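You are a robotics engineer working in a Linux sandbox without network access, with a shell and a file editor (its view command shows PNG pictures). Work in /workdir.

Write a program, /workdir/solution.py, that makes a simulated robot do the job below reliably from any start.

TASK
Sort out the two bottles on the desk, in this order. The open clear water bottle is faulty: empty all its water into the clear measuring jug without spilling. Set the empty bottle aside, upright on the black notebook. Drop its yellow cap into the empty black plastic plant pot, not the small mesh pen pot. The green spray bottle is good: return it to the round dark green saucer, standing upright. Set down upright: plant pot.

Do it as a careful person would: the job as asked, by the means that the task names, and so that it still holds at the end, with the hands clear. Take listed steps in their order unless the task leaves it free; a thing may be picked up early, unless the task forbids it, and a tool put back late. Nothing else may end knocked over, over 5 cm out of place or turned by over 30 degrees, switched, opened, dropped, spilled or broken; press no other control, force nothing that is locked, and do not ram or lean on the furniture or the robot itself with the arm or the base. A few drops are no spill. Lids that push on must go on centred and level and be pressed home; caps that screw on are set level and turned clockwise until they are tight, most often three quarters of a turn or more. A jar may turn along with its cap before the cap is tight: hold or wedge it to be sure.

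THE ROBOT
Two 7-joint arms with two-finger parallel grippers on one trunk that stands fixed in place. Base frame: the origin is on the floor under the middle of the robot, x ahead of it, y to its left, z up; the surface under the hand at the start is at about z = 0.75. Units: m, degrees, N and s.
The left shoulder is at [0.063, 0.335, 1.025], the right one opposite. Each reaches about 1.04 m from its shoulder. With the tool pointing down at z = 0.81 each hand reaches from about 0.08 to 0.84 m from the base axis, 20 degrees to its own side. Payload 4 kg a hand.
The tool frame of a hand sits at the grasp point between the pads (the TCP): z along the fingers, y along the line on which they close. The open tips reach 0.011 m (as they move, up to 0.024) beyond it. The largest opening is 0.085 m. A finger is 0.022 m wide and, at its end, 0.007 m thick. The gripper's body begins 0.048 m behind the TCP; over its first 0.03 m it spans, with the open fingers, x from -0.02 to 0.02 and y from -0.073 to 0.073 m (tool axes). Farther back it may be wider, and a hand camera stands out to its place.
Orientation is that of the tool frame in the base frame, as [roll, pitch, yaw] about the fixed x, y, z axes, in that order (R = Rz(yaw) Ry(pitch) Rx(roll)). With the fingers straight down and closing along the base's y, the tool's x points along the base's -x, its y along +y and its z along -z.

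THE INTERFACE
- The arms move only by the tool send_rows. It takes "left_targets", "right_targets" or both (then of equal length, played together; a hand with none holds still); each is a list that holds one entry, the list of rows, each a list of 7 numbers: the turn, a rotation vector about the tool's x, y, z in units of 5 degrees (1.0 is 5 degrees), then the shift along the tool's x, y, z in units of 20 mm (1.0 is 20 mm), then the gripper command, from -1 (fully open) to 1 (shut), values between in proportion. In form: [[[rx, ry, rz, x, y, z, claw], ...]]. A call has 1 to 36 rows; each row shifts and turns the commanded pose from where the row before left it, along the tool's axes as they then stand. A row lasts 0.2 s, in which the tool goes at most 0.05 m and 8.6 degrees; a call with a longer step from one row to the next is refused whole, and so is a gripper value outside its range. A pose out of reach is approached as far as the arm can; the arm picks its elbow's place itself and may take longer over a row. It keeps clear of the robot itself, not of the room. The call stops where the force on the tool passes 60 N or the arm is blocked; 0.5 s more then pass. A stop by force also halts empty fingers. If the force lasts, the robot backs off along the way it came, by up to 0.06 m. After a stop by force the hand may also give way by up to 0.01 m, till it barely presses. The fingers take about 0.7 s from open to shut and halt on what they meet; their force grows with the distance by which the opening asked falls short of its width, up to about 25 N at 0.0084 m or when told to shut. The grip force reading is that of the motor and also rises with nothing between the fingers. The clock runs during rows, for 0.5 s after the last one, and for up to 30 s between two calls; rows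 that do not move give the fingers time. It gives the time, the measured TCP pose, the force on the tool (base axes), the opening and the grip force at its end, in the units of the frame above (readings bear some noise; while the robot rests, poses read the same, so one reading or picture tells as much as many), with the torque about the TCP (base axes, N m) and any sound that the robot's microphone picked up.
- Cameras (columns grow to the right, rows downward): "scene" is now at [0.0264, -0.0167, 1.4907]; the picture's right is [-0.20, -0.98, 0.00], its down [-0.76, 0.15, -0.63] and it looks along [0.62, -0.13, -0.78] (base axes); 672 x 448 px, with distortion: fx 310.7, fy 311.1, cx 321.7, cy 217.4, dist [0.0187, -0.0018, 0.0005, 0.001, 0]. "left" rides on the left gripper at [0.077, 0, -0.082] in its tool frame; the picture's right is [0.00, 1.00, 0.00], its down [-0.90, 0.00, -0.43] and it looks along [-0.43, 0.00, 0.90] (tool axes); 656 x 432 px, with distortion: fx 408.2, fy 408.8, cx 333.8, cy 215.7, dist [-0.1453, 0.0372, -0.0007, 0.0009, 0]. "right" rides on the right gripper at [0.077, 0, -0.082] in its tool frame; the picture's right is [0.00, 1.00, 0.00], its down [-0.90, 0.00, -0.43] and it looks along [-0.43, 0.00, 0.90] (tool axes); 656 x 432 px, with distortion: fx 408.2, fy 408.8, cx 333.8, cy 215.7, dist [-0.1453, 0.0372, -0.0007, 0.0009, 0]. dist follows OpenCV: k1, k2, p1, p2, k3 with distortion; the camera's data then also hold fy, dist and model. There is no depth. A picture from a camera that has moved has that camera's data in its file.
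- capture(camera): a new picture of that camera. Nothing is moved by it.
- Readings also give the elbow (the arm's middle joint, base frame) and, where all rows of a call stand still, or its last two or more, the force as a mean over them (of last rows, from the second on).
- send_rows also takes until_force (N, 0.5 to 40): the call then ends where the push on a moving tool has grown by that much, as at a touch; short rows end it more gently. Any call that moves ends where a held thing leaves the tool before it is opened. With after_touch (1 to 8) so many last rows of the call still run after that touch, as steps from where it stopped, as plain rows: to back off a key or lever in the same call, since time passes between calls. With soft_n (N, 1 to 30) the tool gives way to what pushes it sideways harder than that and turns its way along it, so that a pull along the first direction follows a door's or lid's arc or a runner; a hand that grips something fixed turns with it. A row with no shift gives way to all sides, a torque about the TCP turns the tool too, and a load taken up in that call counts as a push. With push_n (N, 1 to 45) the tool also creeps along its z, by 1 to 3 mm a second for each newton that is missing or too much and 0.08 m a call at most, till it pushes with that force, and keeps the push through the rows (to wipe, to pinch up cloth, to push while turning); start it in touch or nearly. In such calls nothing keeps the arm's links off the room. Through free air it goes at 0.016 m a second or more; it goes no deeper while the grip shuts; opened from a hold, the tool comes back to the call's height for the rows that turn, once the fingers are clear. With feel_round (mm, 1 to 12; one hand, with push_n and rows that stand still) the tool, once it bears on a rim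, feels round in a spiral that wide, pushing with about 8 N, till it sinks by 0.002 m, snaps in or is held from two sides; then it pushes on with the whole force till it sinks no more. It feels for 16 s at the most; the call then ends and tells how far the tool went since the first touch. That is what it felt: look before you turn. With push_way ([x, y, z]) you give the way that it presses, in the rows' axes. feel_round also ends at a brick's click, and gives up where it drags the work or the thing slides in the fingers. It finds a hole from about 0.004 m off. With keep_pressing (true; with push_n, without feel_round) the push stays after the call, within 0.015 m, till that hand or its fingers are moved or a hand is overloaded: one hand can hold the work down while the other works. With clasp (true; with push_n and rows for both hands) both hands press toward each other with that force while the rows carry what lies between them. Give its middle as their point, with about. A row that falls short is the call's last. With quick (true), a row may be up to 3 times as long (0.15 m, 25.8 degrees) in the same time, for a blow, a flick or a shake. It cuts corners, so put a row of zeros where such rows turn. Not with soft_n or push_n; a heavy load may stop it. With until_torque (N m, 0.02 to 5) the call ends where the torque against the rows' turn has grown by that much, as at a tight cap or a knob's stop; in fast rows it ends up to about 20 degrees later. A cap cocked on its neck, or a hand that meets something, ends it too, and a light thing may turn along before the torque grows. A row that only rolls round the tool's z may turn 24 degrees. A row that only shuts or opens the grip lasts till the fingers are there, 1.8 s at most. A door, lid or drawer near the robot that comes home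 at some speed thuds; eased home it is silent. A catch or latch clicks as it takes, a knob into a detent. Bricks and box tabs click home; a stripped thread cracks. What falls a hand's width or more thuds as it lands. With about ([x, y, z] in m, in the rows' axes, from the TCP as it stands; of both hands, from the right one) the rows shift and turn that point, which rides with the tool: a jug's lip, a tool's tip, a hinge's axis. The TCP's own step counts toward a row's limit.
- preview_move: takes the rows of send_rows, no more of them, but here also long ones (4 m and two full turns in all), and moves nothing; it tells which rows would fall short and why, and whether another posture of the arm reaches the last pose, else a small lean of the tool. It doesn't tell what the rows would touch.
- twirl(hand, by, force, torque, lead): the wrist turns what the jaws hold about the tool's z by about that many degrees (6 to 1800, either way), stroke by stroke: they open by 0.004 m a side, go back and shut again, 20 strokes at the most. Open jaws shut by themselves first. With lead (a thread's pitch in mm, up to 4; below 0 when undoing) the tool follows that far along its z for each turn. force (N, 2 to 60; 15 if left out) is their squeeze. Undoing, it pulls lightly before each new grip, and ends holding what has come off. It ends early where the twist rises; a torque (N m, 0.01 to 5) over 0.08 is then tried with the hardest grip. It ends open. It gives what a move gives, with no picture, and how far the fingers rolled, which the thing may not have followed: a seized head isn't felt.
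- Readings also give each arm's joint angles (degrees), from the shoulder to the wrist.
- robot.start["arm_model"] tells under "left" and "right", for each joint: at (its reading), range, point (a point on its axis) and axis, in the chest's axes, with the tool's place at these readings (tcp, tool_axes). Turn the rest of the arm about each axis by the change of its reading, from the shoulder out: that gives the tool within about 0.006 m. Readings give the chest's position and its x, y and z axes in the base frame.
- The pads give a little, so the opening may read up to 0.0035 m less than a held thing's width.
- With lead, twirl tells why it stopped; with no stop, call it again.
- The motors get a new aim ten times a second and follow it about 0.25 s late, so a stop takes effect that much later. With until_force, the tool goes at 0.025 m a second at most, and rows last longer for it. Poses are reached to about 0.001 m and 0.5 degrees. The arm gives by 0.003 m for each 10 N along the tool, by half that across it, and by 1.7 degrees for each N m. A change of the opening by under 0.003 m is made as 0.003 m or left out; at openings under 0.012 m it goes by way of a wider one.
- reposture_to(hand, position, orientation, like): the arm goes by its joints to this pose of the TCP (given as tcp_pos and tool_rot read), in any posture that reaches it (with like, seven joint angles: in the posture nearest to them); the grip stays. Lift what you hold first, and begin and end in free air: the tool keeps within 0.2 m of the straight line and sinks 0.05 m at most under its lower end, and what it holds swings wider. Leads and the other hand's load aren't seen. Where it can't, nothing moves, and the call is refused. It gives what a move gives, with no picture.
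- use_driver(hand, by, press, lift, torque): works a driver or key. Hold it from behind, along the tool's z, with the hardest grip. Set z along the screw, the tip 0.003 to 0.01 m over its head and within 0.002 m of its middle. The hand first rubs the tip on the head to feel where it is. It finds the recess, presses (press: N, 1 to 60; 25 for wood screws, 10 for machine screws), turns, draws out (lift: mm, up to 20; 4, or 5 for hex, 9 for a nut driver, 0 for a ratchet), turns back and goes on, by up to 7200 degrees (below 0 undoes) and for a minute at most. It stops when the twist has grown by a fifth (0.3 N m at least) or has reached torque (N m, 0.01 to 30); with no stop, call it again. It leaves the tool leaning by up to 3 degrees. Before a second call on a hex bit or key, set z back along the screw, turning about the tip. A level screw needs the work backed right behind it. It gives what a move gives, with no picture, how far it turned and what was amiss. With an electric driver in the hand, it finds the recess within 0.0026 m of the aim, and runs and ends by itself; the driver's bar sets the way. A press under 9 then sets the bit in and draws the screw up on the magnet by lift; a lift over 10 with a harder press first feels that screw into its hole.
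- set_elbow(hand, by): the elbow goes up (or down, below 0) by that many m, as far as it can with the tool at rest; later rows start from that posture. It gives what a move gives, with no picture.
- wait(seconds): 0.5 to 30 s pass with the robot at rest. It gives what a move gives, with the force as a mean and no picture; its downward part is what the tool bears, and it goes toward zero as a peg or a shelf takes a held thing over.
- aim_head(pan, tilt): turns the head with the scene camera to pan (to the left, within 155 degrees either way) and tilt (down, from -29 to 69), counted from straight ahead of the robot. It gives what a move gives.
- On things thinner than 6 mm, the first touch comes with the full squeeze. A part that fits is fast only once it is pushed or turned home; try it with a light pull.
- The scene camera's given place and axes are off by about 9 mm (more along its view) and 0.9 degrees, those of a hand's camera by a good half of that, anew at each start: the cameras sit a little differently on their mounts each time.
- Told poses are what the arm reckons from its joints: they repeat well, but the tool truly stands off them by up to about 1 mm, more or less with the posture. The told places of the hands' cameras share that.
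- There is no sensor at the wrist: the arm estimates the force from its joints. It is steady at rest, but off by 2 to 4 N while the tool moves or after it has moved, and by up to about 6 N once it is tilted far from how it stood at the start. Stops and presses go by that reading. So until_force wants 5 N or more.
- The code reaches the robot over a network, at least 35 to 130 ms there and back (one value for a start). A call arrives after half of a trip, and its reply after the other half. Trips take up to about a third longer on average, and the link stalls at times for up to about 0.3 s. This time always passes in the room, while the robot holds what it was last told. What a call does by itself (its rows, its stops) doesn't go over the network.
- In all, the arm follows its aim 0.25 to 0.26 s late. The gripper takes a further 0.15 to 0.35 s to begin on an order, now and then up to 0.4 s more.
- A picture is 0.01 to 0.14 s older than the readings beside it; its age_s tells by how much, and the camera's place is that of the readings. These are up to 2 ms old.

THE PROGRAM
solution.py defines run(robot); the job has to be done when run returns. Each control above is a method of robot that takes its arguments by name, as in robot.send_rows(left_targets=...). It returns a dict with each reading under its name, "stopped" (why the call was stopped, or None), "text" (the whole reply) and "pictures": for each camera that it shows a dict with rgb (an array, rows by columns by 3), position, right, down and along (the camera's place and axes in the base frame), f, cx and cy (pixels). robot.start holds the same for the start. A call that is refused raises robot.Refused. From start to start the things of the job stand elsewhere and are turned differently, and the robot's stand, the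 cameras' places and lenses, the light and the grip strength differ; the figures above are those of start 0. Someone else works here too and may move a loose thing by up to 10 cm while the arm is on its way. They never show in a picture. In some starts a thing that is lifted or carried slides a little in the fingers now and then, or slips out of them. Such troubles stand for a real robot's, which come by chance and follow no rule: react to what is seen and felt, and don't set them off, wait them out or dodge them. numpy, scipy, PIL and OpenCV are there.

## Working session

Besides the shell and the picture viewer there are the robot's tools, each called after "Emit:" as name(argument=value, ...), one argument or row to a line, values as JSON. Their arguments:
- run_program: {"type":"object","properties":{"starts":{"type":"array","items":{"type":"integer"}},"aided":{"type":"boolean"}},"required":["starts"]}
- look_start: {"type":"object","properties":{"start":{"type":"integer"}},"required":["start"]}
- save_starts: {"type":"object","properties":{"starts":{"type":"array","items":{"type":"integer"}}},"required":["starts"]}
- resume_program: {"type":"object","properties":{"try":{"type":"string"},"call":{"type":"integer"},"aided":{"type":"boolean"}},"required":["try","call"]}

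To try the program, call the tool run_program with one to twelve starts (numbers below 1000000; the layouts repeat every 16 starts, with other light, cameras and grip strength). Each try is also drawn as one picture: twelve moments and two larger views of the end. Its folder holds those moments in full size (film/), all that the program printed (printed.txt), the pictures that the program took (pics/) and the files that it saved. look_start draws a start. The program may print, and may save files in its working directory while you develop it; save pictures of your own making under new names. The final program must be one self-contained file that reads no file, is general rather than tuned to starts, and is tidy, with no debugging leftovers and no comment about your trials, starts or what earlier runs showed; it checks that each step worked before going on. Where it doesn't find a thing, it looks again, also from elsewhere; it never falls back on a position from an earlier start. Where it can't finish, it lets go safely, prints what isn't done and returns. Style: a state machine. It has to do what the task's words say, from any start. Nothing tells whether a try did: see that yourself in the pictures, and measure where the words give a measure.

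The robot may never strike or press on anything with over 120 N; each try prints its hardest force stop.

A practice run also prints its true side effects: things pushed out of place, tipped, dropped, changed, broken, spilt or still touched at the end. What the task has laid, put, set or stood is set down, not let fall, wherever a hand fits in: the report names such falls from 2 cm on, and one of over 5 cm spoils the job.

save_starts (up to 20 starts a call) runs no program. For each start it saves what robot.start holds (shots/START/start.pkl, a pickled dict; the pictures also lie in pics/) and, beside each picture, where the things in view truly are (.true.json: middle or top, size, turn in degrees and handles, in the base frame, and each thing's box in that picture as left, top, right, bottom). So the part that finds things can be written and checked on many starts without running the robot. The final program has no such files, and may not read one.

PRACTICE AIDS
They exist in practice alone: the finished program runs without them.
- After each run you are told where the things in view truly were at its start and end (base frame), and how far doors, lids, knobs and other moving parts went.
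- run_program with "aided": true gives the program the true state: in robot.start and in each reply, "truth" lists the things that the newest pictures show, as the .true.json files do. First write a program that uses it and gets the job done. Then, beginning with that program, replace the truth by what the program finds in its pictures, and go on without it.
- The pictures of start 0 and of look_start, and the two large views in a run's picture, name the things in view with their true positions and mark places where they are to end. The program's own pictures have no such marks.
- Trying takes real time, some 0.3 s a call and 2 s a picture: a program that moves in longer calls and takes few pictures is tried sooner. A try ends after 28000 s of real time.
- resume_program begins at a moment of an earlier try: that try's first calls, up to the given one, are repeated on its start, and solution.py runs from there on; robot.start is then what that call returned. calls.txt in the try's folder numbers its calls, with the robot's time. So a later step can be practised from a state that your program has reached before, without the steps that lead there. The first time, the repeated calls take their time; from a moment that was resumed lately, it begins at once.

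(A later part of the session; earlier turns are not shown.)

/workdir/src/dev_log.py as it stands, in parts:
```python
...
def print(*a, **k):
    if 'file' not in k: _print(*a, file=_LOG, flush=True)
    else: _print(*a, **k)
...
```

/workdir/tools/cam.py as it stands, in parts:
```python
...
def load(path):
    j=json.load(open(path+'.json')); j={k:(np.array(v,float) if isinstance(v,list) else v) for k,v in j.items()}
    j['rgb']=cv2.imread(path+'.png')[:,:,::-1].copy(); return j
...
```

```bash
cd /workdir && cat src/30_rig.py src/dev_truth.py src/dev_log.py
```

```text
# ---------------------------------------------------------------- the robot's controls

class Rig:
    """The robot with its latest readings, moved by poses instead of rows."""

    def __init__(self, robot):
        self.robot = robot
        self.readings = robot.start
        chest = np.array(robot.start["chest position"])
        self.arms = {side: ArmModel(robot.start["arm_model"][side], chest) for side in ("left", "right")}
        self.claws = {"left": -1.0, "right": -1.0}

    def call(self, control, **arguments):
        try:
            self.readings = getattr(self.robot, control)(**arguments)
        except self.robot.Refused as refusal:
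            raise Setback(f"{control} was refused: {refusal}") from None
        return self.readings["stopped"]

    def pose(self, side):
        axes = Rotation.from_euler("xyz", self.readings[f"{side}_tool_rot"], degrees=True).as_matrix()
        return np.array(self.readings[f"{side}_tcp_pos"]), axes

    def joints(self, side):
        return np.radians(self.readings[f"{side}_joint angles"])

    def gap(self, side):
        return self.readings[f"{side}_finger_gap"]

    def upward_force(self, side):
        return self.readings[f"{side}_ft_force"][2]

    def balls(self, side):
        """The whole arm as it stands, as balls."""
        points = self.arms[side].forward(self.joints(side)[None])[2]
        pedestal = [(*points[0, 1] - drop * UP, 0.055) for drop in (0, 0.1, 0.2)]
        return np.vstack([placed(hand_balls(self.gap(side)), *self.pose(side)),
                          ArmModel.link_balls(points)[0], pedestal])

    def send(self, side, poses, **options):
        """Plays closely spaced poses, one to a row; tells why the arm stopped, if it did."""
        for first in range(0, len(poses), 36):
            rows, (at, frame) = [], self.pose(side)
            for position, axes in poses[first:first + 36]:
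                twist = Rotation.from_matrix(frame.T @ axes).as_rotvec(degrees=True)
                rows.append([*(twist / 5).tolist(), *(frame.T @ (position - at) / 0.02).tolist(), self.claws[side]])
                at, frame = position, axes
            stopped = self.call("send_rows", **{f"{side}_targets": [rows]}, **options)
            if stopped:
                return stopped
            if np.linalg.norm(self.pose(side)[0] - at) > 0.01 or np.abs(self.pose(side)[1] - frame).max() > 0.06:
                raise Setback(f"the {side} hand fell short of its pose")
        return None

    def spaced(self, side, keys, step, turn_step):
        keys = [self.pose(side), *keys]
        return [pose for leg in zip(keys, keys[1:]) for pose in between(*leg, step, turn_step)]

    def move(self, side, keys, step=0.03, turn_step=6.0, **options):
        """Moves straight from key pose to key pose; step and turn_step set the pace."""
        stopped = self.send(side, self.spaced(side, keys, step, turn_step), **options)
        if stopped:
            raise Setback(f"the {side} hand was stopped: {stopped}")

    def swing(self, side, goal):
        """Takes the joints straight to a posture, in legs short enough to stay on that line."""
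        start = self.joints(side)
        legs = int(np.ceil(np.abs(goal - start)[:6].max() / np.radians(50) + 1e-6))
        for leg in range(1, legs + 1):
            q = start + (goal - start) * leg / legs
            position, axes = (part[0] for part in self.arms[side].forward(q[None])[:2])
            stopped = self.call("reposture_to", hand=side, position=position.tolist(), like=np.degrees(q).tolist(),
                                orientation=Rotation.from_matrix(axes).as_euler("xyz", degrees=True).tolist())
            if stopped:
                raise Setback(f"the {side} arm was stopped: {stopped}")

    def grip(self, side, gap):
        """Drives the fingers to that opening and tells the one that they reach."""
        self.claws[side] = float(np.clip(1 - 2 * gap / FULL_GAP, -1, 1))
        self.call("send_rows", **{f"{side}_targets": [[[0, 0, 0, 0, 0, 0, self.claws[side]]]]})
        return self.gap(side)

    def picture(self, camera):
        return self.robot.capture(camera=camera)["pictures"][camera]


_NAMES = dict(bottle='water bottle', jug='water jug', notebook='song notebook', pot='plastic plant pot', sprayer='plant mister', saucer='plant saucer', cap='lid')
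def _true_thing(name, t):
    foot = np.array([*t['centre'][:2], t['foot_top_z'][0]])
    foot += {'jug': -0.0165, 'sprayer': 0.0095}.get(name, 0) * heading(t['yaw'])
    return Thing(foot, t['yaw'])
class Eyes:
    def __init__(self, rig): self.rig = rig
    def look(self, cameras, names, things):
        for c in cameras: self.rig.picture(c)
        T = self.rig.robot.truth
        return {n: _true_thing(n, T[_NAMES[n]]) for n in names if _NAMES[n] in T}




# ---- development hooks
import pickle as _pickle, time as _time
_LOG = open('log.txt', 'w')
_SHOTS = []
class _Spy:
    def __init__(self, robot):
        self._r = robot; self.start = robot.start; self.Refused = robot.Refused; self.last = robot.start; self.n = 0; self.truth = {t['name']: t for t in robot.start.get('truth', [])}
    def __getattr__(self, name):
        def call(**a):
            self.n += 1
            try:
                r = getattr(self._r, name)(**a)
            except self._r.Refused as e:
                print('#', self.n, name, 'REFUSED', e, file=_LOG, flush=True); raise
            for t in (r.get('truth', []) or []) if name == 'capture' else []:
                o = self.truth.get(t['name'])
                if o and 'key' not in t['name'] and 'trigger' not in t['name'] and (np.abs(np.subtract(o['centre'], t['centre'])).max() > 0.0025 or o.get('tilt') != t.get('tilt')):
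                    rel = ''
                    for h, hold in _JOB[0].holds.items():
                        if hold and _NAMES[hold.name] == t['name']:
                            p, R = _JOB[0].rig.pose(h); rel = 'inhand %s' % (1000 * (R.T @ (t['centre'] - p) - hold.foot - t['size'][2] / 2 * hold.axes[:, 2])).round(0)
                    print('  CHANGE', t['name'], o['centre'], '->', t['centre'], 'tilt', t.get('tilt'), 'yaw', t.get('yaw'), rel)
                self.truth[t['name']] = t
            if name == 'capture':
                c = a['camera']
                _SHOTS.append(dict(n=self.n, camera=c, truth=r.get('truth'), state=_STATE[0], holds={k: v and v.name for k, v in _JOB[0].holds.items()},
                                   pic={k: v for k, v in r['pictures'][c].items() if k != 'rgb'},
                                   readings={k: v for k, v in self.last.items() if k not in ('pictures', 'truth', 'text')}))
                _pickle.dump(dict(start={k: v for k, v in self.start.items() if k != 'pictures'}, shots=_SHOTS), open('shots.pkl', 'wb'))
                print('#', self.n, 'capture', c, file=_LOG, flush=True)
            elif 't' in r:
                self.last = r
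                h = a.get('hand') or ('left' if 'left_targets' in a else 'right')
                known = ('left_', 'right_', 'chest', 'head pan', 'truth', 'pictures', 'text', 'stopped')
                extra = {k: v for k, v in r.items() if k != 't' and not k.startswith(known) and 'allow a turn' not in k}
                print('#', self.n, name, h, len(a[h + '_targets'][0]) if name == 'send_rows' else np.round(a.get('like', []), 0), 't', r['t'], r[h + '_tcp_pos'], np.round(r[h + '_joint angles']).astype(int),
                      'gap', r[h + '_finger_gap'], r[h + '_gripper_force'], 'F', r[h + '_ft_force'], (r['stopped'] or '')[:150], extra or '', file=_LOG, flush=True)
            return r
        return call
_NAMES = dict(bottle='water bottle', jug='water jug', notebook='song notebook', pot='plastic plant pot', sprayer='plant mister', saucer='plant saucer', cap='lid')
_STATE = ['start']; _JOB = [None]
_print = print
def print(*a, **k):
    if 'file' not in k: _print(*a, file=_LOG, flush=True)
    else: _print(*a, **k)
def run(robot):
    np.set_printoptions(precision=4, suppress=True, linewidth=200)
    job = _JOB[0] = Job(_Spy(robot))
    for name in [n for n in dir(Job) if n.startswith(('survey', 'take_', 'pour', 'stand_', 'drop_', 'inspect', 'finish', 'let_go', 'check_'))]:
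        def wrap(f, name=name):
            def g(*a, **k):
                _STATE[0] = name; print('== state', name, round(_time.time() - t0)); return f(*a, **k)
            return g
        setattr(job, name, wrap(getattr(job, name)))
    t0 = _time.time()
    try:
        job.run()
    except Setback as e:
        print('SETBACK', e)
        for c in ('scene', 'left', 'right'): job.rig.picture(c)
    print('real', round(_time.time() - t0))
```

```bash
cd /workdir && cat src/50_job.py
```

```text
# ---------------------------------------------------------------- ways to do the steps

BOTTLE_DIP, BOTTLE_GRIP_HEIGHT = 25.0, 0.085
POUR_TILTS = (0, 30, 50, 60, 70, 80, 90, 100, 110, 120, 130)
NO_BALLS = np.zeros((0, 4))
OTHER = {"left": "right", "right": "left"}

SHAPES = {      # carried things as balls above their feet
    "bottle": np.array([(0, 0, z, r) for z, r in ((0.02, 0.036), (0.055, 0.034), (0.09, 0.034), (0.125, 0.033),
                                                  (0.16, 0.024), (0.185, 0.016), (0.203, 0.016))]),
    "cap": np.array([(0, 0, 0.007, 0.016)]),
    "sprayer": np.array([(0, 0, 0.04, 0.045), (0, 0, 0.09, 0.04), (0, 0, 0.14, 0.025), (-0.02, 0, 0.195, 0.045)]),
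}


def columns_of(name, thing):
    """A standing thing as upright cylinders: x, y, radius, top."""
    parts = {"bottle": [(0, BOTTLE_RADIUS, 0.15), (0, 0.02, BOTTLE_HEIGHT)],
             "jug": [(0, JUG_RADIUS + 0.005, JUG_HEIGHT), (0.083, 0.024, JUG_HEIGHT)],
             "pot": [(0, POT_RADIUS + 0.002, POT_HEIGHT)],
             "sprayer": [(0, 0.042, SPRAYER_HEIGHT), (-0.04, 0.022, SPRAYER_HEIGHT)]}.get(name, [])
    return [(*(thing.foot + out * heading(thing.yaw))[:2], radius, thing.foot[2] + top) for out, radius, top in parts]


@dataclass
class Hold:
    """A thing in the fingers: its foot and axes in the tool frame, and the gap it makes."""
    name: str
    foot: np.ndarray
    axes: np.ndarray
    gap: float

    @classmethod
    def of(cls, name, thing, pose, gap):
        position, axes = pose
        return cls(name, axes.T @ (thing.foot - position), axes.T @ turn(UP, thing.yaw), gap)

    def balls(self):
        return placed(SHAPES[self.name], self.foot, self.axes)

    def tool_pose(self, point, tool_yaw, height=0.0, lean=np.eye(3)):
        """The tool pose that has the thing's axis, at that height above its foot, at the point.

        The thing is upright with the tool's y on the bearing tool_yaw, and then turned by lean.
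        """
        upright = self.axes.T
        axes = lean @ turn(UP, tool_yaw - bearing(upright[:, 1])) @ upright
        return point - axes @ (self.foot + height * self.axes[:, 2]), axes


def view_ways(target, yaws, pitches, distances, blockers):
    """Poses from which the hand's camera looks at the target, past the blockers."""
    ways = []
    for yaw in yaws:
        for pitch in pitches:
            sight = tool_axes(yaw, pitch)[:, 2]
            for distance in distances:
                offset = blockers[:, :3] - target
                along = np.clip(-offset @ sight, 0, distance)
                aside = (np.linalg.norm(offset + along[:, None] * sight, axis=1) - blockers[:, 3]).min(initial=1)
                cost = (distance - min(distances)) + 0.002 * abs(pitch - pitches[0]) + 8 * max(0, 0.08 - aside)
                for flipped in (True, False):
                    axes = tool_axes(yaw, pitch + (-CAMERA_LEAN if flipped else CAMERA_LEAN), flipped)
                    ways.append(Way([(target - distance * sight - axes @ CAMERA_PLACE, axes)], cost))
    return ways


def bottle_grasps(bottle):
    """Ways to the bottle: lookout, poised and gripping poses."""
    ways = []
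    for yaw in range(-100, 41, 10):
        grasp = (bottle.foot + BOTTLE_GRIP_HEIGHT * UP - 0.006 * heading(yaw), tool_axes(yaw, BOTTLE_DIP, True))
        lookout = (backed(grasp, 0.05)[0] + 0.2 * UP, tool_axes(yaw, 45, True))
        ways.append(Way([lookout, raised(backed(grasp, 0.065), 0.05), grasp], label=yaw))
    return ways


def carrying(pose, hold, level):
    """The pose, raised or lowered till the held thing's foot is at that level."""
    return raised(pose, level - (pose[0] + pose[1] @ hold.foot)[2])


def pours(hold, jug, space):
    """Ways to tip the bottle over the jug, its lip as low as the hand allows."""
    ways = []
    for yaw in range(-120, 61, 15):
        for side in (-90, 90):
            toward, poses = heading(yaw + side), []
            for tilt in POUR_TILTS:
                lip = jug.foot + (JUG_HEIGHT + 0.03) * UP - np.interp(tilt, (0, 50), (0.12, 0.02)) * toward
                pose = hold.tool_pose(lip, yaw - 90, BOTTLE_HEIGHT, turn(np.cross(UP, toward), tilt))
                poses.append(raised(pose, max(0.0, space.lift_needed(pose, space.wanted))))
            poses[0] = carrying(poses[0], hold, DESK + JUG_HEIGHT + 0.03)
            lip = poses[6][0] + poses[6][1] @ (hold.foot + BOTTLE_HEIGHT * hold.axes[:, 2])
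            ways.append(Way(poses, cost=3 * (lip[2] - DESK - JUG_HEIGHT), label=(yaw, side)))
    return ways


def set_downs(hold, spot, level, yaws):
    """Ways to stand the held thing on a spot: above it, on it, and the hand drawn off."""
    ways = []
    for yaw in yaws:
        down = hold.tool_pose(spot, yaw)
        off = raised(backed(down, 0.07), 0.03)
        ways.append(Way([carrying(down, hold, level), down, off, raised(off, 0.12)], label=yaw))
    return ways


def cap_grasps(cap):
    """Ways to the cap: lookout, poised and gripping poses."""
    ways = []
    for yaw in range(-180, 180, 20):
        for dip in (90, 78, 102):
            axes = tool_axes(yaw, dip, True)
            tips = cap.foot + (0.0025 + 0.011 * abs(axes[2, 0])) * UP
            grasp = (tips - 0.0225 * axes[:, 2], axes)
            ways.append(Way([raised(grasp, 0.24), backed(grasp, 0.07), grasp], 0.1 * (dip != 90), (yaw, dip)))
    return ways


def cap_drops(pot):
    """Ways to hold the cap just inside the pot's mouth."""
    ways = []
    for yaw in range(-180, 180, 20):
        inside = (pot.foot + (POT_HEIGHT + 0.005) * UP, tool_axes(yaw, 90, True))
        ways.append(Way([raised(inside, 0.1), inside], label=yaw))
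    return ways


def sprayer_grasps(sprayer):
    """Ways to the sides of the spray head, well behind the trigger: lookout, poised, gripping."""
    ways = []
    pads = sprayer.foot + 0.208 * UP + 0.004 * heading(sprayer.yaw)
    for end in (0, 180):
        for askew in (0, -12, 12, -24, 24, -35, 35):
            for dip in (90, 70, 50):
                for flipped in (True, False):
                    axes = tool_axes(sprayer.yaw + end + askew, dip, flipped)
                    grasp = (pads - 0.006 * axes[:, 2], axes)
                    poised = backed(grasp, 0.06)
                    ways.append(Way([raised(backed(grasp, 0.1), 0.04), poised, grasp],
                                    0.015 * abs(askew) + 0.002 * (90 - dip), (end, askew, dip, flipped)))
    return ways


# ---------------------------------------------------------------- the state machine

class Job:
    """Each state is a method that does a step, checks it, and names the next state."""

    def __init__(self, robot):
        self.rig = Rig(robot)
        self.eyes = Eyes(self.rig)
        self.things = {}
        self.holds = {"left": None, "right": None}

    def run(self):
        state = "survey"
        while state != "end":
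            state = getattr(self, state)()

    # ---- helpers

    def space(self, side, without=(), hold=None, **settings):
        hold = hold or self.holds[side]
        held = [hold.name for hold in (hold, *self.holds.values()) if hold]
        columns = [column for name, thing in self.things.items() if name not in (*without, *held)
                   for column in columns_of(name, thing)]
        others, other_hold = self.rig.balls(OTHER[side]), self.holds[OTHER[side]]
        if other_hold:
            others = np.vstack([others, placed(other_hold.balls(), *self.rig.pose(OTHER[side]))])
        space = Space(np.reshape(columns, (-1, 4)), others, hand_balls(hold.gap if hold else FULL_GAP),
                      hold.balls() if hold else NO_BALLS)
        return replace(space, **settings)

    def search(self, side):
        return Search(self.rig.arms[side], self.rig.joints(side))

    def aim(self, side, target, yaws=range(-180, 180, 30), pitches=(60, 45, 75), distances=(0.35, 0.45, 0.55)):
        space = self.space(side, floor=DESK + 0.27)
        ways = view_ways(target, yaws, pitches, distances, space.others)
        (_, q), = self.search(side).swing(ways, space, seeds=12).best()
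        self.rig.swing(side, q)

    def look(self, cameras, names):
        found = self.eyes.look(cameras, names, self.things)
        self.things.update(found)
        return found

    def park(self, side):
        sign = 1 if side == "left" else -1
        self.aim(side, np.array([0.6, 0.22 * sign, DESK + 0.03]), [-sign * yaw for yaw in (55, 70, 85)], (52,), (0.55,))

    def lower_till_touch(self, side, pose):
        rig = self.rig
        rig.move(side, [raised(pose, 0.02)], step=0.015)
        before = rig.upward_force(side)
        stopped = rig.send(side, rig.spaced(side, [raised(pose, -0.008)], 0.0015, 1), until_force=5)
        print('touch', stopped, (rig.pose(side)[0] - pose[0]).round(4), before, rig.upward_force(side))

    # ---- states

    def survey(self):
        self.park("right")
        self.park("left")
        self.rig.call("aim_head", pan=0, tilt=50)
        self.look(("scene", "left", "right"), ("bottle", "jug", "notebook", "cap", "pot", "sprayer", "saucer"))
        return "take_bottle"

    def plan_bottle(self, search, grasps):
        hold = Hold.of("bottle", self.things["bottle"], grasps[0].poses[2], 2 * BOTTLE_RADIUS)
        level = DESK + JUG_HEIGHT + 0.03
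        search.glide([Way([*way.poses[1:], carrying(way.poses[2], hold, level)], label=way.label) for way in grasps],
                     self.space("left", without=("bottle",)), Way.same)
        return self.plan_pour(search, hold)

    def plan_pour(self, search, hold):
        space = self.space("left", hold=hold, floor=CARRY_LEVEL)
        search.glide([replace(way, poses=way.poses[::2] + way.poses[-3::-2])
                      for way in pours(hold, self.things["jug"], space)], space)
        return self.plan_stand(search, hold)

    def plan_stand(self, search, hold):
        spot = self.things["notebook"].foot + NOTEBOOK_HEIGHT * UP
        ways = set_downs(hold, spot, DESK + JUG_HEIGHT + 0.03, range(-180, -59, 15))
        search.glide([replace(way, poses=way.poses[:2]) for way in ways], self.space("left", hold=hold))
        return search.glide([replace(way, poses=way.poses[2:]) for way in ways],
                            self.space("left", without=("bottle",), hold=hold, load=NO_BALLS,
                                       hand=hand_balls(FULL_GAP)), Way.same)

    def take_bottle(self):
        rig = self.rig
        grasps = bottle_grasps(self.things["bottle"])
        search = self.search("left").swing(grasps, self.space("left", floor=DESK + 0.2))
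        story = self.plan_bottle(search, grasps).best()
        print([way.label for way, _ in story], search.ease[0])
        rig.swing("left", story[0][1])
        label = story[0][0].label
        for stage in (1, 2):
            self.look(("left",), ("bottle",))
            way = next(way for way in bottle_grasps(self.things["bottle"]) if way.label == label)
            rig.move("left", [way.poses[stage]], step=0.02 if stage == 1 else 0.012)
        gap = rig.grip("left", 0)
        self.holds["left"] = hold = Hold.of("bottle", self.things["bottle"], way.poses[2], gap)
        self.look(("left",), ())
        rig.move("left", [carrying(way.poses[2], hold, DESK + JUG_HEIGHT + 0.03)], step=0.02)
        return "pour"

    def pour(self):
        rig, hold = self.rig, self.holds["left"]
        search = self.plan_pour(self.search("left"), hold)
        label = search.best()[0][0].label
        print([way.label for way, _ in search.best()], search.ease[0])
        way = next(way for way in pours(hold, self.things["jug"], self.space("left", floor=CARRY_LEVEL)) if way.label == label)
        rig.move("left", way.poses[:1], step=0.025, turn_step=5)
        self.aim("right", self.things["jug"].foot + JUG_HEIGHT * UP, range(0, 151, 20), (45, 55), (0.45, 0.55))
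        self.look(("right", "left"), ("jug",))
        way = next(way for way in pours(hold, self.things["jug"], self.space("left", floor=CARRY_LEVEL)) if way.label == label)
        rig.move("left", way.poses[:4], step=0.02, turn_step=5)
        rig.move("left", way.poses[4:8], step=0.01, turn_step=1.2)
        self.look(("right",), ())
        rig.move("left", way.poses[8:], step=0.01, turn_step=2)
        rig.call("wait", seconds=2)
        rig.move("left", way.poses[-2::-1], step=0.02, turn_step=6)
        return "stand_bottle"

    def stand_bottle(self):
        rig, hold = self.rig, self.holds["left"]
        search = self.plan_stand(self.search("left"), hold)
        way = search.best()[0][0]
        print(way.label, search.ease[0])
        rig.move("left", way.poses[:1], step=0.025, turn_step=5)
        self.aim("right", self.things["notebook"].foot + 0.05 * UP, range(0, 151, 20), (45, 55, 35), (0.5, 0.6))
        self.look(("right", "left"), ("notebook",))
        spot = self.things["notebook"].foot + NOTEBOOK_HEIGHT * UP
        way, = set_downs(hold, spot, DESK + JUG_HEIGHT + 0.03, [way.label])
        rig.move("left", way.poses[:1])
        self.lower_till_touch("left", way.poses[1])
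        rig.grip("left", FULL_GAP)
        self.holds["left"] = None
        self.things["bottle"] = Thing(spot)
        rig.move("left", way.poses[2:], step=0.015)
        self.look(("right",), ("bottle", "notebook"))
        self.park("right")
        return "take_cap"

    def take_cap(self):
        rig = self.rig
        grasps = cap_grasps(self.things["cap"])
        search = self.search("left").swing(grasps, self.space("left", floor=DESK + 0.2), seeds=20)
        search.glide([replace(way, poses=way.poses[1:] + way.poses[:1]) for way in grasps],
                     self.space("left", hand=hand_balls(0.06), floor=0.0), Way.same)
        story = search.glide(cap_drops(self.things["pot"]), self.space("left", without=("pot",))).best()
        print([way.label for way, _ in story], search.ease[0])
        rig.swing("left", story[0][1])
        rig.grip("left", 0.06)
        label = story[0][0].label
        for stage in (1, 2):
            self.look(("left",), ("cap",))
            way = next(way for way in cap_grasps(self.things["cap"]) if way.label == label)
            rig.move("left", [way.poses[stage]], step=0.025 if stage == 1 else 0.01)
        gap = rig.grip("left", 0)
        self.holds["left"] = Hold.of("cap", self.things["cap"], way.poses[2], gap)
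        rig.move("left", way.poses[1::-1], step=0.025)
        return "drop_cap"

    def drop_cap(self):
        rig = self.rig
        way = self.search("left").glide(cap_drops(self.things["pot"]), self.space("left", without=("pot",))).best()[0][0]
        rig.move("left", way.poses[:1])
        self.look(("left",), ("pot",))
        way = next(w for w in cap_drops(self.things["pot"]) if w.label == way.label)
        rig.move("left", way.poses, step=0.015)
        rig.grip("left", 0.045)
        self.holds["left"] = None
        rig.move("left", [raised(way.poses[0], 0.08)])
        rig.grip("left", FULL_GAP)
        self.look(("left",), ("pot",))
        self.park("left")
        return "take_sprayer"

    def take_sprayer(self):
        rig = self.rig
        grasps = sprayer_grasps(self.things["sprayer"])
        search = self.search("right").swing(grasps, self.space("right", floor=DESK + 0.2), seeds=16)
        search.glide([replace(way, poses=way.poses[1:] + [raised(way.poses[2], 0.07)]) for way in grasps],
                     self.space("right", without=("sprayer",)), Way.same)
        story = search.best()
        print([way.label for way, _ in story], search.ease[0])
        rig.swing("right", story[0][1])
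        label = story[0][0].label
        for stage in (1, 2):
            self.look(("right",), ("sprayer",))
            way = next(way for way in sprayer_grasps(self.things["sprayer"]) if way.label == label)
            rig.move("right", [way.poses[stage]], step=0.02 if stage == 1 else 0.012)
        gap = rig.grip("right", 0)
        sprayer = self.things["sprayer"]
        self.holds["right"] = Hold.of("sprayer", replace(sprayer, yaw=sprayer.yaw + label[1]), way.poses[2], gap)
        rig.move("right", [raised(way.poses[2], 0.07)], step=0.015)
        return "stand_sprayer"

    def stand_sprayer(self):
        rig, hold = self.rig, self.holds["right"]
        spot = self.things["saucer"].foot + SAUCER_FLOOR * UP
        search = self.search("right").glide(set_downs(hold, spot, DESK + 0.07, range(-180, 180, 20)), self.space("right"))
        way = search.best()[0][0]
        print(way.label, search.ease[0])
        rig.move("right", way.poses[:1], step=0.025, turn_step=5)
        self.look(("right", "left"), ("saucer",))
        way, = set_downs(hold, self.things["saucer"].foot + SAUCER_FLOOR * UP, DESK + 0.07, [way.label])
        rig.move("right", way.poses[:1])
        self.lower_till_touch("right", way.poses[1])
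        rig.grip("right", FULL_GAP)
        self.holds["right"] = None
        self.things["sprayer"] = Thing(spot)
        rig.move("right", way.poses[2:], step=0.015)
        self.look(("right",), ("sprayer",))
        self.park("right")
        self.look(("scene",), ())
        return "end"


def run(robot):
    Job(robot).run()
```

```bash
cd /workdir && ls runs runs/006_start3 runs/006_start3/film && tail -30 runs/006_start3/log.txt | cut -c1-260; cat tools/data.py; tail -20 runs/006_start2/log.txt | cut -c1-260
```

```text
runs:
002_start0
003_start10
004_start13
005_start0
006_start1
006_start13
006_start2
006_start3
006_start4
006_start8

runs/006_start3:
calls.txt
film
film.png
log.txt
pics
printed.txt
shots.pkl
solution.py

runs/006_start3/film:
00_0s.png
01_11s.png
02_19s.png
03_39s.png
04_54s.png
05_67s.png
06_78s.png
07_94s.png
08_106s.png
09_124s.png
10_141s.png
11_142s.png
# 56 send_rows left 10 t 120.7 [0.5445, 0.2921, 0.9737] [ -34   53  -83   83 -128  -89   93] gap 0.0313 25.1 F [1.4, -0.1, 0.6]  
  CHANGE lid [0.67, 0.42, 0.756] -> [0.545, 0.293, 0.957] tilt 1 yaw -144.0 inhand [ 1. -0. -2.]
# 57 capture left
# 58 send_rows left 8 t 123.0 [0.5444, 0.2931, 0.8745] [ -34   60  -78   92 -121  -79   88] gap 0.0313 24.7 F [0.7, -0.3, 1.3]  
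# 59 send_rows left 1 t 124.3 [0.5442, 0.293, 0.8742] [ -34   60  -78   92 -121  -78   88] gap 0.0456 0.1 F [0.9, -0.1, 1.3]  {'heard': 'thud'}
# 60 send_rows left 7 t 126.3 [0.5441, 0.2928, 1.0556] [ -32   48  -86   72 -131  -99   98] gap 0.0456 0.0 F [0.1, -0.7, 0.7]  
# 61 send_rows left 1 t 127.7 [0.544, 0.2923, 1.0558] [ -32   48  -86   72 -131  -99   98] gap 0.0853 0.1 F [0.3, -0.8, 0.8]  
  CHANGE lid [0.545, 0.293, 0.957] -> [0.545, 0.293, 0.76] tilt 0 yaw -144.0 
# 62 capture left
# 63 reposture_to left [ -56.   40.  -81.   60. -150. -102.   60.] t 130.5 [0.5158, 0.4513, 1.1504] [ -56   39  -81   60 -150 -101   60] gap 0.0853 0.1 F [0.0, -0.2, 0.2]  
== state take_sprayer 448
[(0, 0, 50, False), (0, 0, 50, False)] 1.0
# 64 reposture_to right [ -8.  42.  21.  54. 126. -82.  86.] t 133.1 [0.7346, -0.3361, 1.0784] [ -8  42  21  54 126 -82  86] gap 0.0853 0.1 F [1.9, 0.5, -0.7]  
# 65 capture right
# 66 send_rows right 4 t 134.5 [0.748, -0.3136, 1.0091] [ -6  45  20  61 124 -74  92] gap 0.0853 0.0 F [1.1, 1.8, -0.1]  
# 67 capture right
# 68 send_rows right 6 t 136.4 [0.7693, -0.2821, 0.9631] [ -3  49  19  61 123 -68  92] gap 0.0853 0.0 F [1.1, 1.3, -0.3]  
# 69 send_rows right 1 t 138.2 [0.7693, -0.2822, 0.9632] [ -3  49  19  61 123 -68  92] gap 0.0241 25.0 F [1.1, 0.8, -0.4]  
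# 70 send_rows right 5 t 139.7 [0.7696, -0.2822, 1.0318] [ -3  46  20  54 125 -75  85] gap 0.0241 24.6 F [1.4, 1.6, -6.4]  
== state stand_sprayer 461
140 1.0
# 71 send_rows right 11 t 141.3 [0.6831, -0.349, 1.0336] [ -8  35  21  75 125 -72  97] gap 0.0 20.0 F [1.5, 1.3, 1.0] stopped in row 5 (right hand): the held thing left the tool; the commanded pose is now the measured one 
SETBACK the right hand was stopped: stopped in row 5 (right hand): the held thing left the tool; the commanded pose is now the measured one
  CHANGE plant mister [0.764, -0.29, 0.862] -> [0.586, -0.23, 0.807] tilt 98 yaw 43.0 inhand [ 51. 149. 122.]
# 72 capture scene
  CHANGE plant mister [0.586, -0.23, 0.807] -> [0.579, -0.222, 0.801] tilt 93 yaw 45.0 inhand [ 53. 159. 128.]
# 73 capture left
  CHANGE plant mister [0.579, -0.222, 0.801] -> [0.572, -0.227, 0.792] tilt 91 yaw 49.0 inhand [ 65. 162. 130.]
# 74 capture right
real 467
import pickle,glob,cv2,numpy as np,os
def shots(run):
    d=glob.glob(f'/workdir/runs/{int(run):03d}_*')[0]
    D=pickle.load(open(d+'/shots.pkl','rb'))
    fs=sorted(f for f in glob.glob(d+'/pics/*.png') if not os.path.basename(f).startswith('000'))
    assert len(fs)>=len(D['shots']),(len(fs),len(D['shots']))
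    for s,f in zip(D['shots'],fs):
        assert s['camera'] in f,(s['camera'],f)
        s['file']=f
    D['dir']=d
    return D
def sheet(ims,out,cols=3,w=520):
    ims=[cv2.resize(i,(w,int(w*0.66)),interpolation=cv2.INTER_AREA if i.shape[1]>w else cv2.INTER_CUBIC) for i in ims]
    while len(ims)%cols: ims.append(ims[0]*0)
    cv2.imwrite(out,np.vstack([np.hstack(ims[i:i+cols]) for i in range(0,len(ims),cols)]),[1,90])
if __name__=='__main__':
    import sys
    D=shots(sys.argv[1]); ns=list(map(int,sys.argv[2].split(',')))
    ims=[]
    for s in D['shots']:
        if s['n'] in ns:
            i=cv2.imread(s['file']); cv2.putText(i,f"{s['n']} {s['camera']} {s['state']}",(5,20),0,0.6,(0,255,255),2); ims.append(i)
    sheet(ims,'/workdir/view/b.jpg',int(sys.argv[3]) if len(sys.argv)>3 else 3,int(sys.argv[4]) if len(sys.argv)>4 else 520)
# 36 send_rows left 1 t 76.5 [0.7572, 0.2234, 0.849] [-37  99 -97  56  40  61  74] gap 0.0851 0.0 F [0.1, 2.6, 0.1]  
# 37 send_rows left 15 t 80.1 [0.7398, 0.2824, 1.0277] [ -41   83 -101   51   33   73   66] gap 0.0851 0.0 F [2.1, 2.5, -1.5]  
  CHANGE water bottle [0.757, 0.219, 1.033] -> [0.758, 0.219, 0.869] tilt 0 yaw -89.0 
# 38 capture right
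# 39 reposture_to right [-56.  21.   5. 101. -55.  96. 131.] t 83.0 [0.4281, -0.4657, 1.1081] [-56  22   5 101 -55  96 132] gap 0.0851 0.1 F [1.5, -1.0, -2.1]  
== state take_cap 368
[(-80, 90), (-80, 90), -140] 0.9278282481717116
# 40 reposture_to left [-35.  55. -78.  58.  55.  99.  58.] t 86.2 [0.6197, 0.4203, 1.0151] [-36  54 -76  58  53  98  59] gap 0.0851 0.0 F [-0.3, -0.1, 0.4]  
# 41 send_rows left 1 t 87.4 [0.6198, 0.4199, 1.0152] [-35  54 -76  58  53  98  59] gap 0.0604 0.1 F [-0.2, 0.0, 0.2]  
# 42 capture left
# 43 send_rows left 7 t 89.6 [0.6198, 0.42, 0.8448] [-38  65 -71  75  61  80  51] gap 0.0604 0.1 F [0.1, 0.6, 0.3]  
# 44 capture left
# 45 send_rows left 7 t 91.7 [0.6194, 0.4199, 0.7748] [-38  71 -67  78  65  73  48] gap 0.0604 0.0 F [0.9, 1.1, 0.3]  
# 46 send_rows left 1 t 93.0 [0.6194, 0.4199, 0.7749] [-38  71 -67  78  65  73  48] gap 0.0315 23.7 F [0.8, 1.0, 0.3]  
# 47 send_rows left 10 t 94.3 [0.62, 0.4202, 0.8523] [-39  65 -71  74  60  80  51] gap 0.0 19.7 F [0.9, 0.4, 0.0] stopped in row 4 (left hand): the held thing left the tool; the commanded pose is now the measured one 
SETBACK the left hand was stopped: stopped in row 4 (left hand): the held thing left the tool; the commanded pose is now the measured one
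# 48 capture scene
# 49 capture left
# 50 capture right
real 401
```

View /workdir/runs/006_start3/film.png

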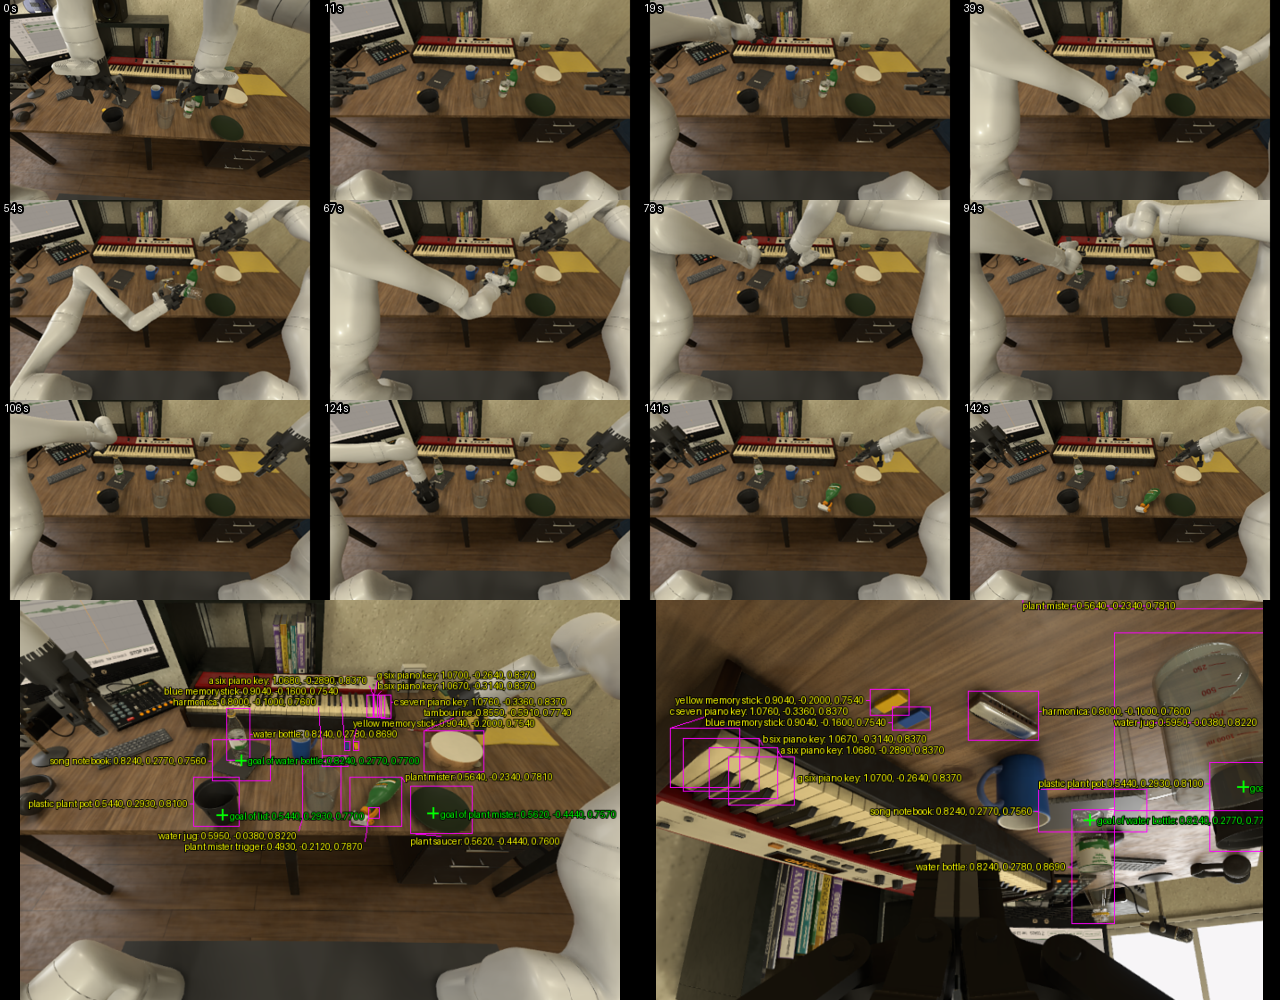

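```bash
cd /workdir && cat runs/006_start3/printed.txt | tail -20; ls runs/006_start3/pics | head -80; cat runs/006_start3/calls.txt | tail -15 | cut -c1-200
```

```text
000_left.json
000_left.png
000_right.json
000_right.png
000_scene.json
000_scene.png
008_scene.json
008_scene.png
009_left.json
009_left.png
010_right.json
010_right.png
017_left.json
017_left.png
019_left.json
019_left.png
023_left.json
023_left.png
030_right.json
030_right.png
031_left.json
031_left.png
036_right.json
036_right.png
047_right.json
047_right.png
048_left.json
048_left.png
055_right.json
055_right.png
066_left.json
066_left.png
068_left.json
068_left.png
075_left.json
075_left.png
081_left.json
081_left.png
085_right.json
085_right.png
087_right.json
087_right.png
093_scene.json
093_scene.png
094_left.json
094_left.png
095_right.json
095_right.png
60 126.3 s send_rows
61 127.7 s send_rows
62 127.7 s capture
63 130.5 s reposture_to
64 133.1 s reposture_to
65 133.2 s capture
66 134.5 s send_rows
67 134.6 s capture
68 136.4 s send_rows
69 138.2 s send_rows
70 139.7 s send_rows
71 141.3 s send_rows
72 141.3 s capture
73 141.4 s capture
74 141.5 s capture
```

```bash
cd /workdir && cat > tools/data.py <<'EOF'
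import pickle,glob,cv2,numpy as np,os
def shots(run):
    d=run if os.path.isdir(run) else '/workdir/runs/'+run
    D=pickle.load(open(d+'/shots.pkl','rb'))
    fs=sorted((f for f in glob.glob(d+'/pics/*.png') if not os.path.basename(f).startswith('000')),key=lambda f:int(os.path.basename(f).split('_')[0]))
    fs=fs[len(fs)-len(D['shots']):] if len(fs)>len(D['shots']) else fs
    D['shots']=D['shots'][:len(fs)]
    for s,f in zip(D['shots'],fs):
        assert s['camera'] in f,(s['camera'],f)
        s['file']=f
    D['dir']=d
    return D
def sheet(ims,out,cols=3,w=520):
    ims=[cv2.resize(i,(w,int(w*0.66)),interpolation=cv2.INTER_AREA if i.shape[1]>w else cv2.INTER_CUBIC) for i in ims]
    while len(ims)%cols: ims.append(ims[0]*0)
    cv2.imwrite(out,np.vstack([np.hstack(ims[i:i+cols]) for i in range(0,len(ims),cols)]),[1,90])
if __name__=='__main__':
    import sys
    ims=[]
    for spec in sys.argv[1].split('+'):
        run,ns=spec.split(':'); D=shots(run); ns=list(map(int,ns.split(',')))
        for k,s in enumerate(D['shots']):
            if k in ns:
                i=cv2.imread(s['file']); cv2.putText(i,f"{run} {k} {s['camera']} {s['state']}",(5,20),0,0.6,(0,255,255),2); ims.append(i)
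    sheet(ims,'/workdir/view/b.jpg',int(sys.argv[2]) if len(sys.argv)>2 else 3,int(sys.argv[3]) if len(sys.argv)>3 else 520)
EOF
python3 - <<'EOF'
import sys; sys.path.insert(0,'tools')
from data import *
D=shots('006_start1')
print([(k,s['camera'],s['state']) for k,s in enumerate(D['shots'])])
for t in D['shots'][0]['truth']:
    if 'key' not in t['name']: print(t)
EOF
python3 tools/data.py 006_start1:0,1,2+006_start8:0,1,2 3 656
```

```text
[(0, 'scene', 'survey'), (1, 'left', 'survey'), (2, 'right', 'survey'), (3, 'left', 'take_bottle'), (4, 'left', 'take_bottle'), (5, 'left', 'take_bottle'), (6, 'right', 'pour'), (7, 'left', 'pour'), (8, 'right', 'pour'), (9, 'right', 'stand_bottle'), (10, 'left', 'stand_bottle'), (11, 'right', 'stand_bottle'), (12, 'left', 'take_cap'), (13, 'left', 'take_cap'), (14, 'left', 'drop_cap'), (15, 'left', 'drop_cap'), (16, 'right', 'take_sprayer'), (17, 'right', 'take_sprayer'), (18, 'right', 'stand_sprayer'), (19, 'left', 'stand_sprayer'), (20, 'right', 'stand_sprayer'), (21, 'scene', 'stand_sprayer')]
{'name': 'water bottle', 'centre': [0.554, -0.264, 0.856], 'size': [0.064, 0.064, 0.213], 'yaw': -17.0, 'tilt': 0, 'foot_top_z': [0.75, 0.963]}
{'name': 'water jug', 'centre': [0.5, 0.084, 0.822], 'size': [0.173, 0.12, 0.145], 'yaw': 83.0, 'tilt': 0, 'foot_top_z': [0.75, 0.895], 'handles': [[0.509, 0.164, 0.83]]}
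{'name': 'song notebook', 'centre': [0.777, 0.307, 0.756], 'size': [0.155, 0.21, 0.013], 'yaw': 26.0, 'tilt': 0, 'foot_top_z': [0.75, 0.763]}
{'name': 'lid', 'centre': [0.62, 0.47, 0.756], 'size': [0.032, 0.032, 0.013], 'yaw': -90.0, 'tilt': 0, 'foot_top_z': [0.75, 0.763]}
{'name': 'plastic plant pot', 'centre': [0.553, 0.314, 0.81], 'size': [0.13, 0.13, 0.12], 'yaw': -148.0, 'tilt': 0, 'foot_top_z': [0.75, 0.87]}
{'name': 'plant mister', 'centre': [0.808, -0.217, 0.862], 'size': [0.099, 0.052, 0.225], 'yaw': -157.0, 'tilt': 0, 'foot_top_z': [0.75, 0.975]}
{'name': 'plant saucer', 'centre': [0.522, -0.545, 0.76], 'size': [0.196, 0.191, 0.019], 'yaw': -101.0, 'tilt': 0, 'foot_top_z': [0.75, 0.769]}
```

View /workdir/view/b.jpg

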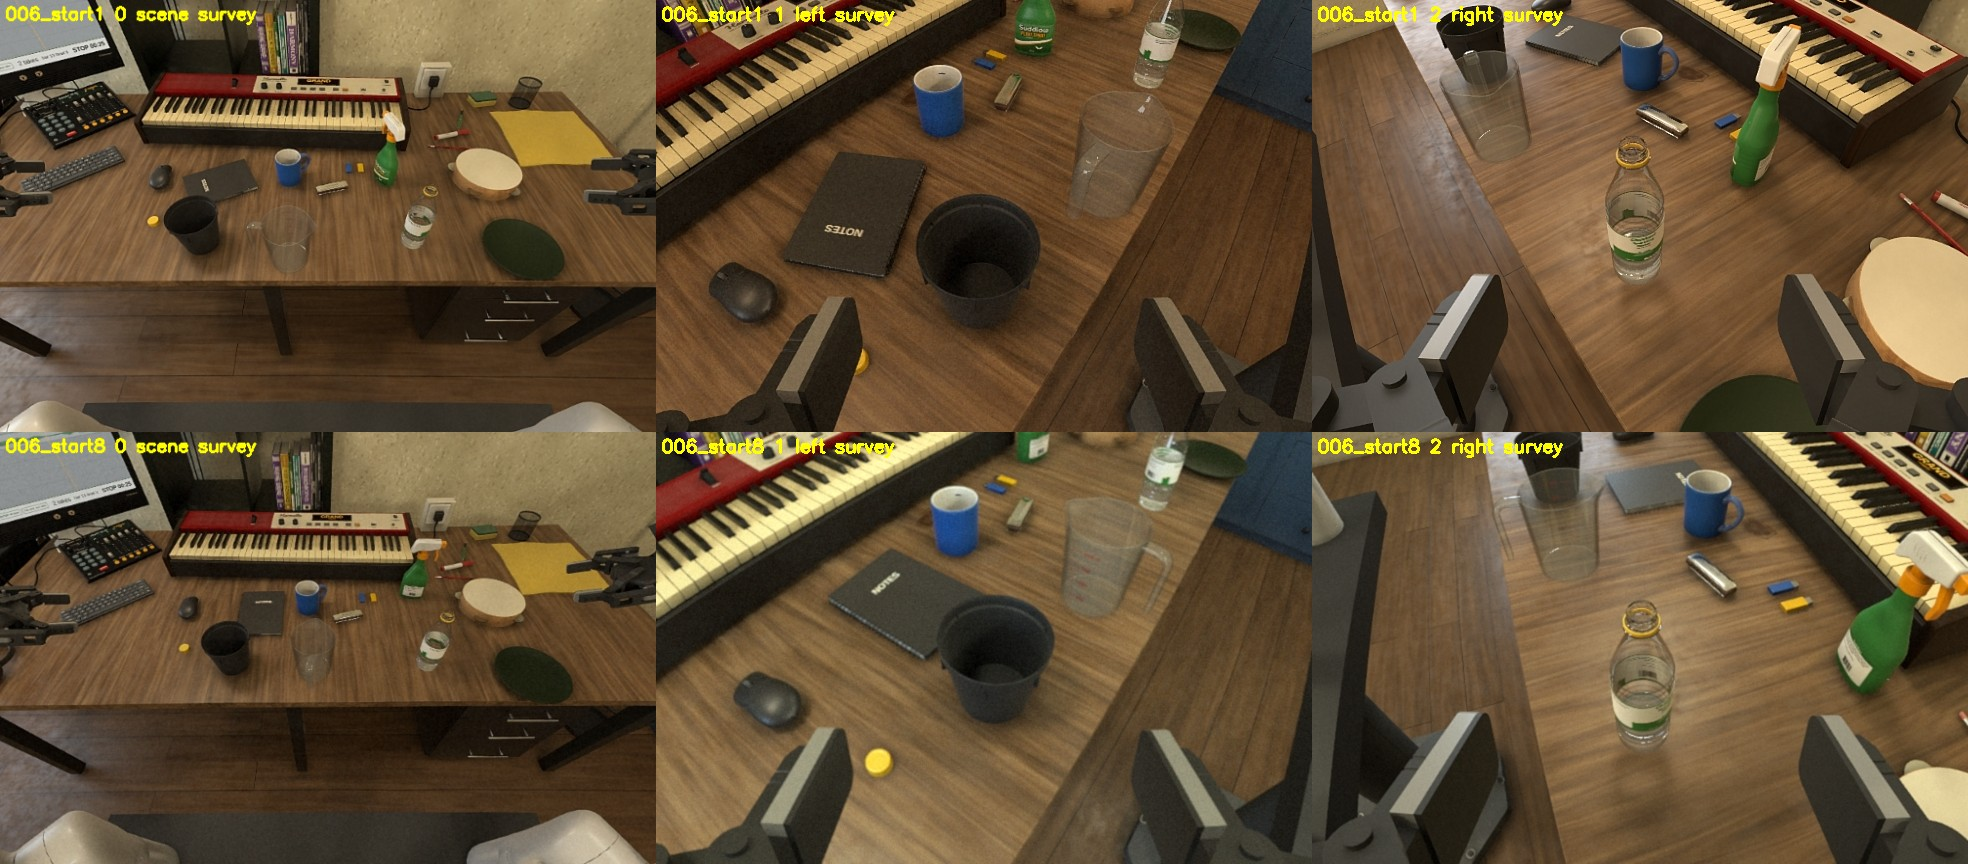

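```bash
cd /workdir && cat > tools/vl.py <<'EOF'
import sys,os,glob,json,pickle
sys.path.insert(0,'/workdir/tools')
from data import *
def load(parts=('00_head','10_geom','20_plan','30_rig')):
    import types
    m=types.ModuleType('sol'); sys.modules['sol']=m
    exec(compile('\n\n'.join(open(f'/workdir/src/{p}.py').read() for p in parts),'sol','exec'),m.__dict__)
    return m
NAMES=dict(bottle='water bottle', jug='water jug', notebook='song notebook', pot='plastic plant pot', sprayer='plant mister', saucer='plant saucer', cap='lid', mug='coffee mug', tambourine='tambourine')
RUNS=['005_start0','006_start1','006_start2','006_start3','006_start4','006_start8','006_start13']
def pic(s):
    p=dict(s['pic']); p['rgb']=cv2.imread(s['file'])[:,:,::-1].copy(); return p
def proj(p,P):
    A=np.array([p['right'],p['down'],p['along']]); c=(np.asarray(P)-p['position'])@A.T
    x,y=c[...,0]/c[...,2],c[...,1]/c[...,2]; k1,k2,p1,p2,k3=p['dist']; r=x*x+y*y; g=1+k1*r+k2*r*r
    return np.stack([p['f']*x*g+p['cx'],p['fy']*y*g+p['cy']],-1),c[...,2]
EOF
python3 - <<'EOF'
import sys; sys.path.insert(0,'tools')
from vl import *
np.set_printoptions(precision=2,suppress=True,linewidth=200)
g=np.array([(x,y,.75) for x in np.arange(.47,.85,.01) for y in np.arange(-.6,.6,.01)])
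names=set()
for r in RUNS:
    D=shots(r)
    for cam in ('scene','left','right'):
        out=[]
        for s in D['shots']:
            names|={t['name'] for t in s['truth']}
            if s['camera']!=cam: continue
            p=pic(s); uv,z=proj(p,g); h,w=p['rgb'].shape[:2]
            ok=(z>0.05)&(uv[:,0]>0)&(uv[:,0]<w-1)&(uv[:,1]>0)&(uv[:,1]<h*(1 if cam=='scene' else .62))
            c=cv2.blur(p['rgb'],(3,3))[uv[ok,1].astype(int),uv[ok,0].astype(int)].astype(float)+1
            k=(c[:,0]>1.12*c[:,1])&(c[:,1]>1.08*c[:,2])
            if k.sum()>30:
                c=c[k]; out.append('%d/%.2f/%.2f'%(np.median(c[:,1]),np.median(np.log(c[:,0]/c[:,1])),np.median(np.log(c[:,2]/c[:,1]))))
        print(r[4:],cam,' '.join(out[:8]))
print([n for n in names if 'key' not in n])
EOF
```

```text
start0 scene 90/0.26/-0.49 89/0.26/-0.49 88/0.26/-0.50 88/0.26/-0.49 90/0.26/-0.49 90/0.26/-0.49
start0 left 87/0.32/-0.53 83/0.34/-0.56 78/0.34/-0.58 80/0.33/-0.56 86/0.31/-0.52 90/0.30/-0.52 83/0.33/-0.55 89/0.33/-0.55
start0 right 82/0.24/-0.38 79/0.20/-0.35 59/0.20/-0.36 64/0.20/-0.36 60/0.21/-0.38 65/0.20/-0.38 70/0.20/-0.37 71/0.21/-0.37
start1 scene 81/0.31/-0.48 82/0.32/-0.49
start1 left 71/0.37/-0.57 72/0.38/-0.60 68/0.37/-0.61 73/0.34/-0.54 73/0.31/-0.47 68/0.38/-0.60 68/0.33/-0.47 78/0.34/-0.49
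start1 right 92/0.28/-0.37 81/0.22/-0.34 84/0.24/-0.35 75/0.22/-0.26 89/0.22/-0.26 84/0.33/-0.46 79/0.33/-0.47 101/0.31/-0.42
start2 scene 88/0.29/-0.45 85/0.29/-0.46
start2 left 76/0.31/-0.49 70/0.32/-0.52 72/0.32/-0.52 74/0.29/-0.48 82/0.28/-0.37 75/0.29/-0.46 90/0.28/-0.39 70/0.29/-0.42
start2 right 94/0.25/-0.34 69/0.19/-0.28 78/0.22/-0.29 81/0.24/-0.27 77/0.24/-0.27 95/0.27/-0.34
start3 scene 87/0.29/-0.45 85/0.29/-0.45
start3 left 81/0.32/-0.49 76/0.33/-0.51 76/0.33/-0.52 79/0.32/-0.48 81/0.24/-0.38 77/0.31/-0.43 72/0.32/-0.46 81/0.32/-0.46
start3 right 94/0.19/-0.32 87/0.18/-0.29 91/0.18/-0.28 83/0.22/-0.35 85/0.21/-0.34 95/0.17/-0.28 87/0.16/-0.27 84/0.18/-0.30
start4 scene 87/0.24/-0.45 88/0.24/-0.45
start4 left 81/0.22/-0.44 80/0.22/-0.43 79/0.21/-0.44 78/0.18/-0.38 69/0.24/-0.48 85/0.22/-0.40 94/0.22/-0.39 96/0.21/-0.37
start4 right 87/0.20/-0.36 92/0.17/-0.28 100/0.16/-0.28 98/0.20/-0.34 93/0.20/-0.34 80/0.24/-0.43 81/0.24/-0.44 81/0.24/-0.46
start8 scene 75/0.32/-0.49 74/0.32/-0.50
start8 left 97/0.24/-0.46 86/0.24/-0.48 86/0.24/-0.48 89/0.23/-0.46 99/0.21/-0.43 92/0.24/-0.48 116/0.21/-0.37 106/0.21/-0.38
start8 right 108/0.21/-0.34 103/0.18/-0.32 94/0.18/-0.34 91/0.24/-0.38 97/0.23/-0.38 115/0.21/-0.31 98/0.21/-0.33 106/0.24/-0.40
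start13 scene 96/0.30/-0.45 96/0.30/-0.46
start13 left 75/0.26/-0.47 76/0.27/-0.49 75/0.26/-0.49 71/0.24/-0.47 78/0.26/-0.48 83/0.25/-0.46 77/0.24/-0.40 72/0.25/-0.42
start13 right 95/0.25/-0.35 96/0.22/-0.31 85/0.22/-0.32 91/0.24/-0.34 81/0.24/-0.34 76/0.30/-0.50 74/0.30/-0.51 81/0.31/-0.52
['lid', 'plastic plant pot', 'computer mouse', 'water bottle', 'mug', 'plant mister trigger', 'tambourine', 'water jug', 'blue memory stick', 'plant mister', 'song notebook', 'harmonica', 'yellow memory stick', 'plant saucer']
```

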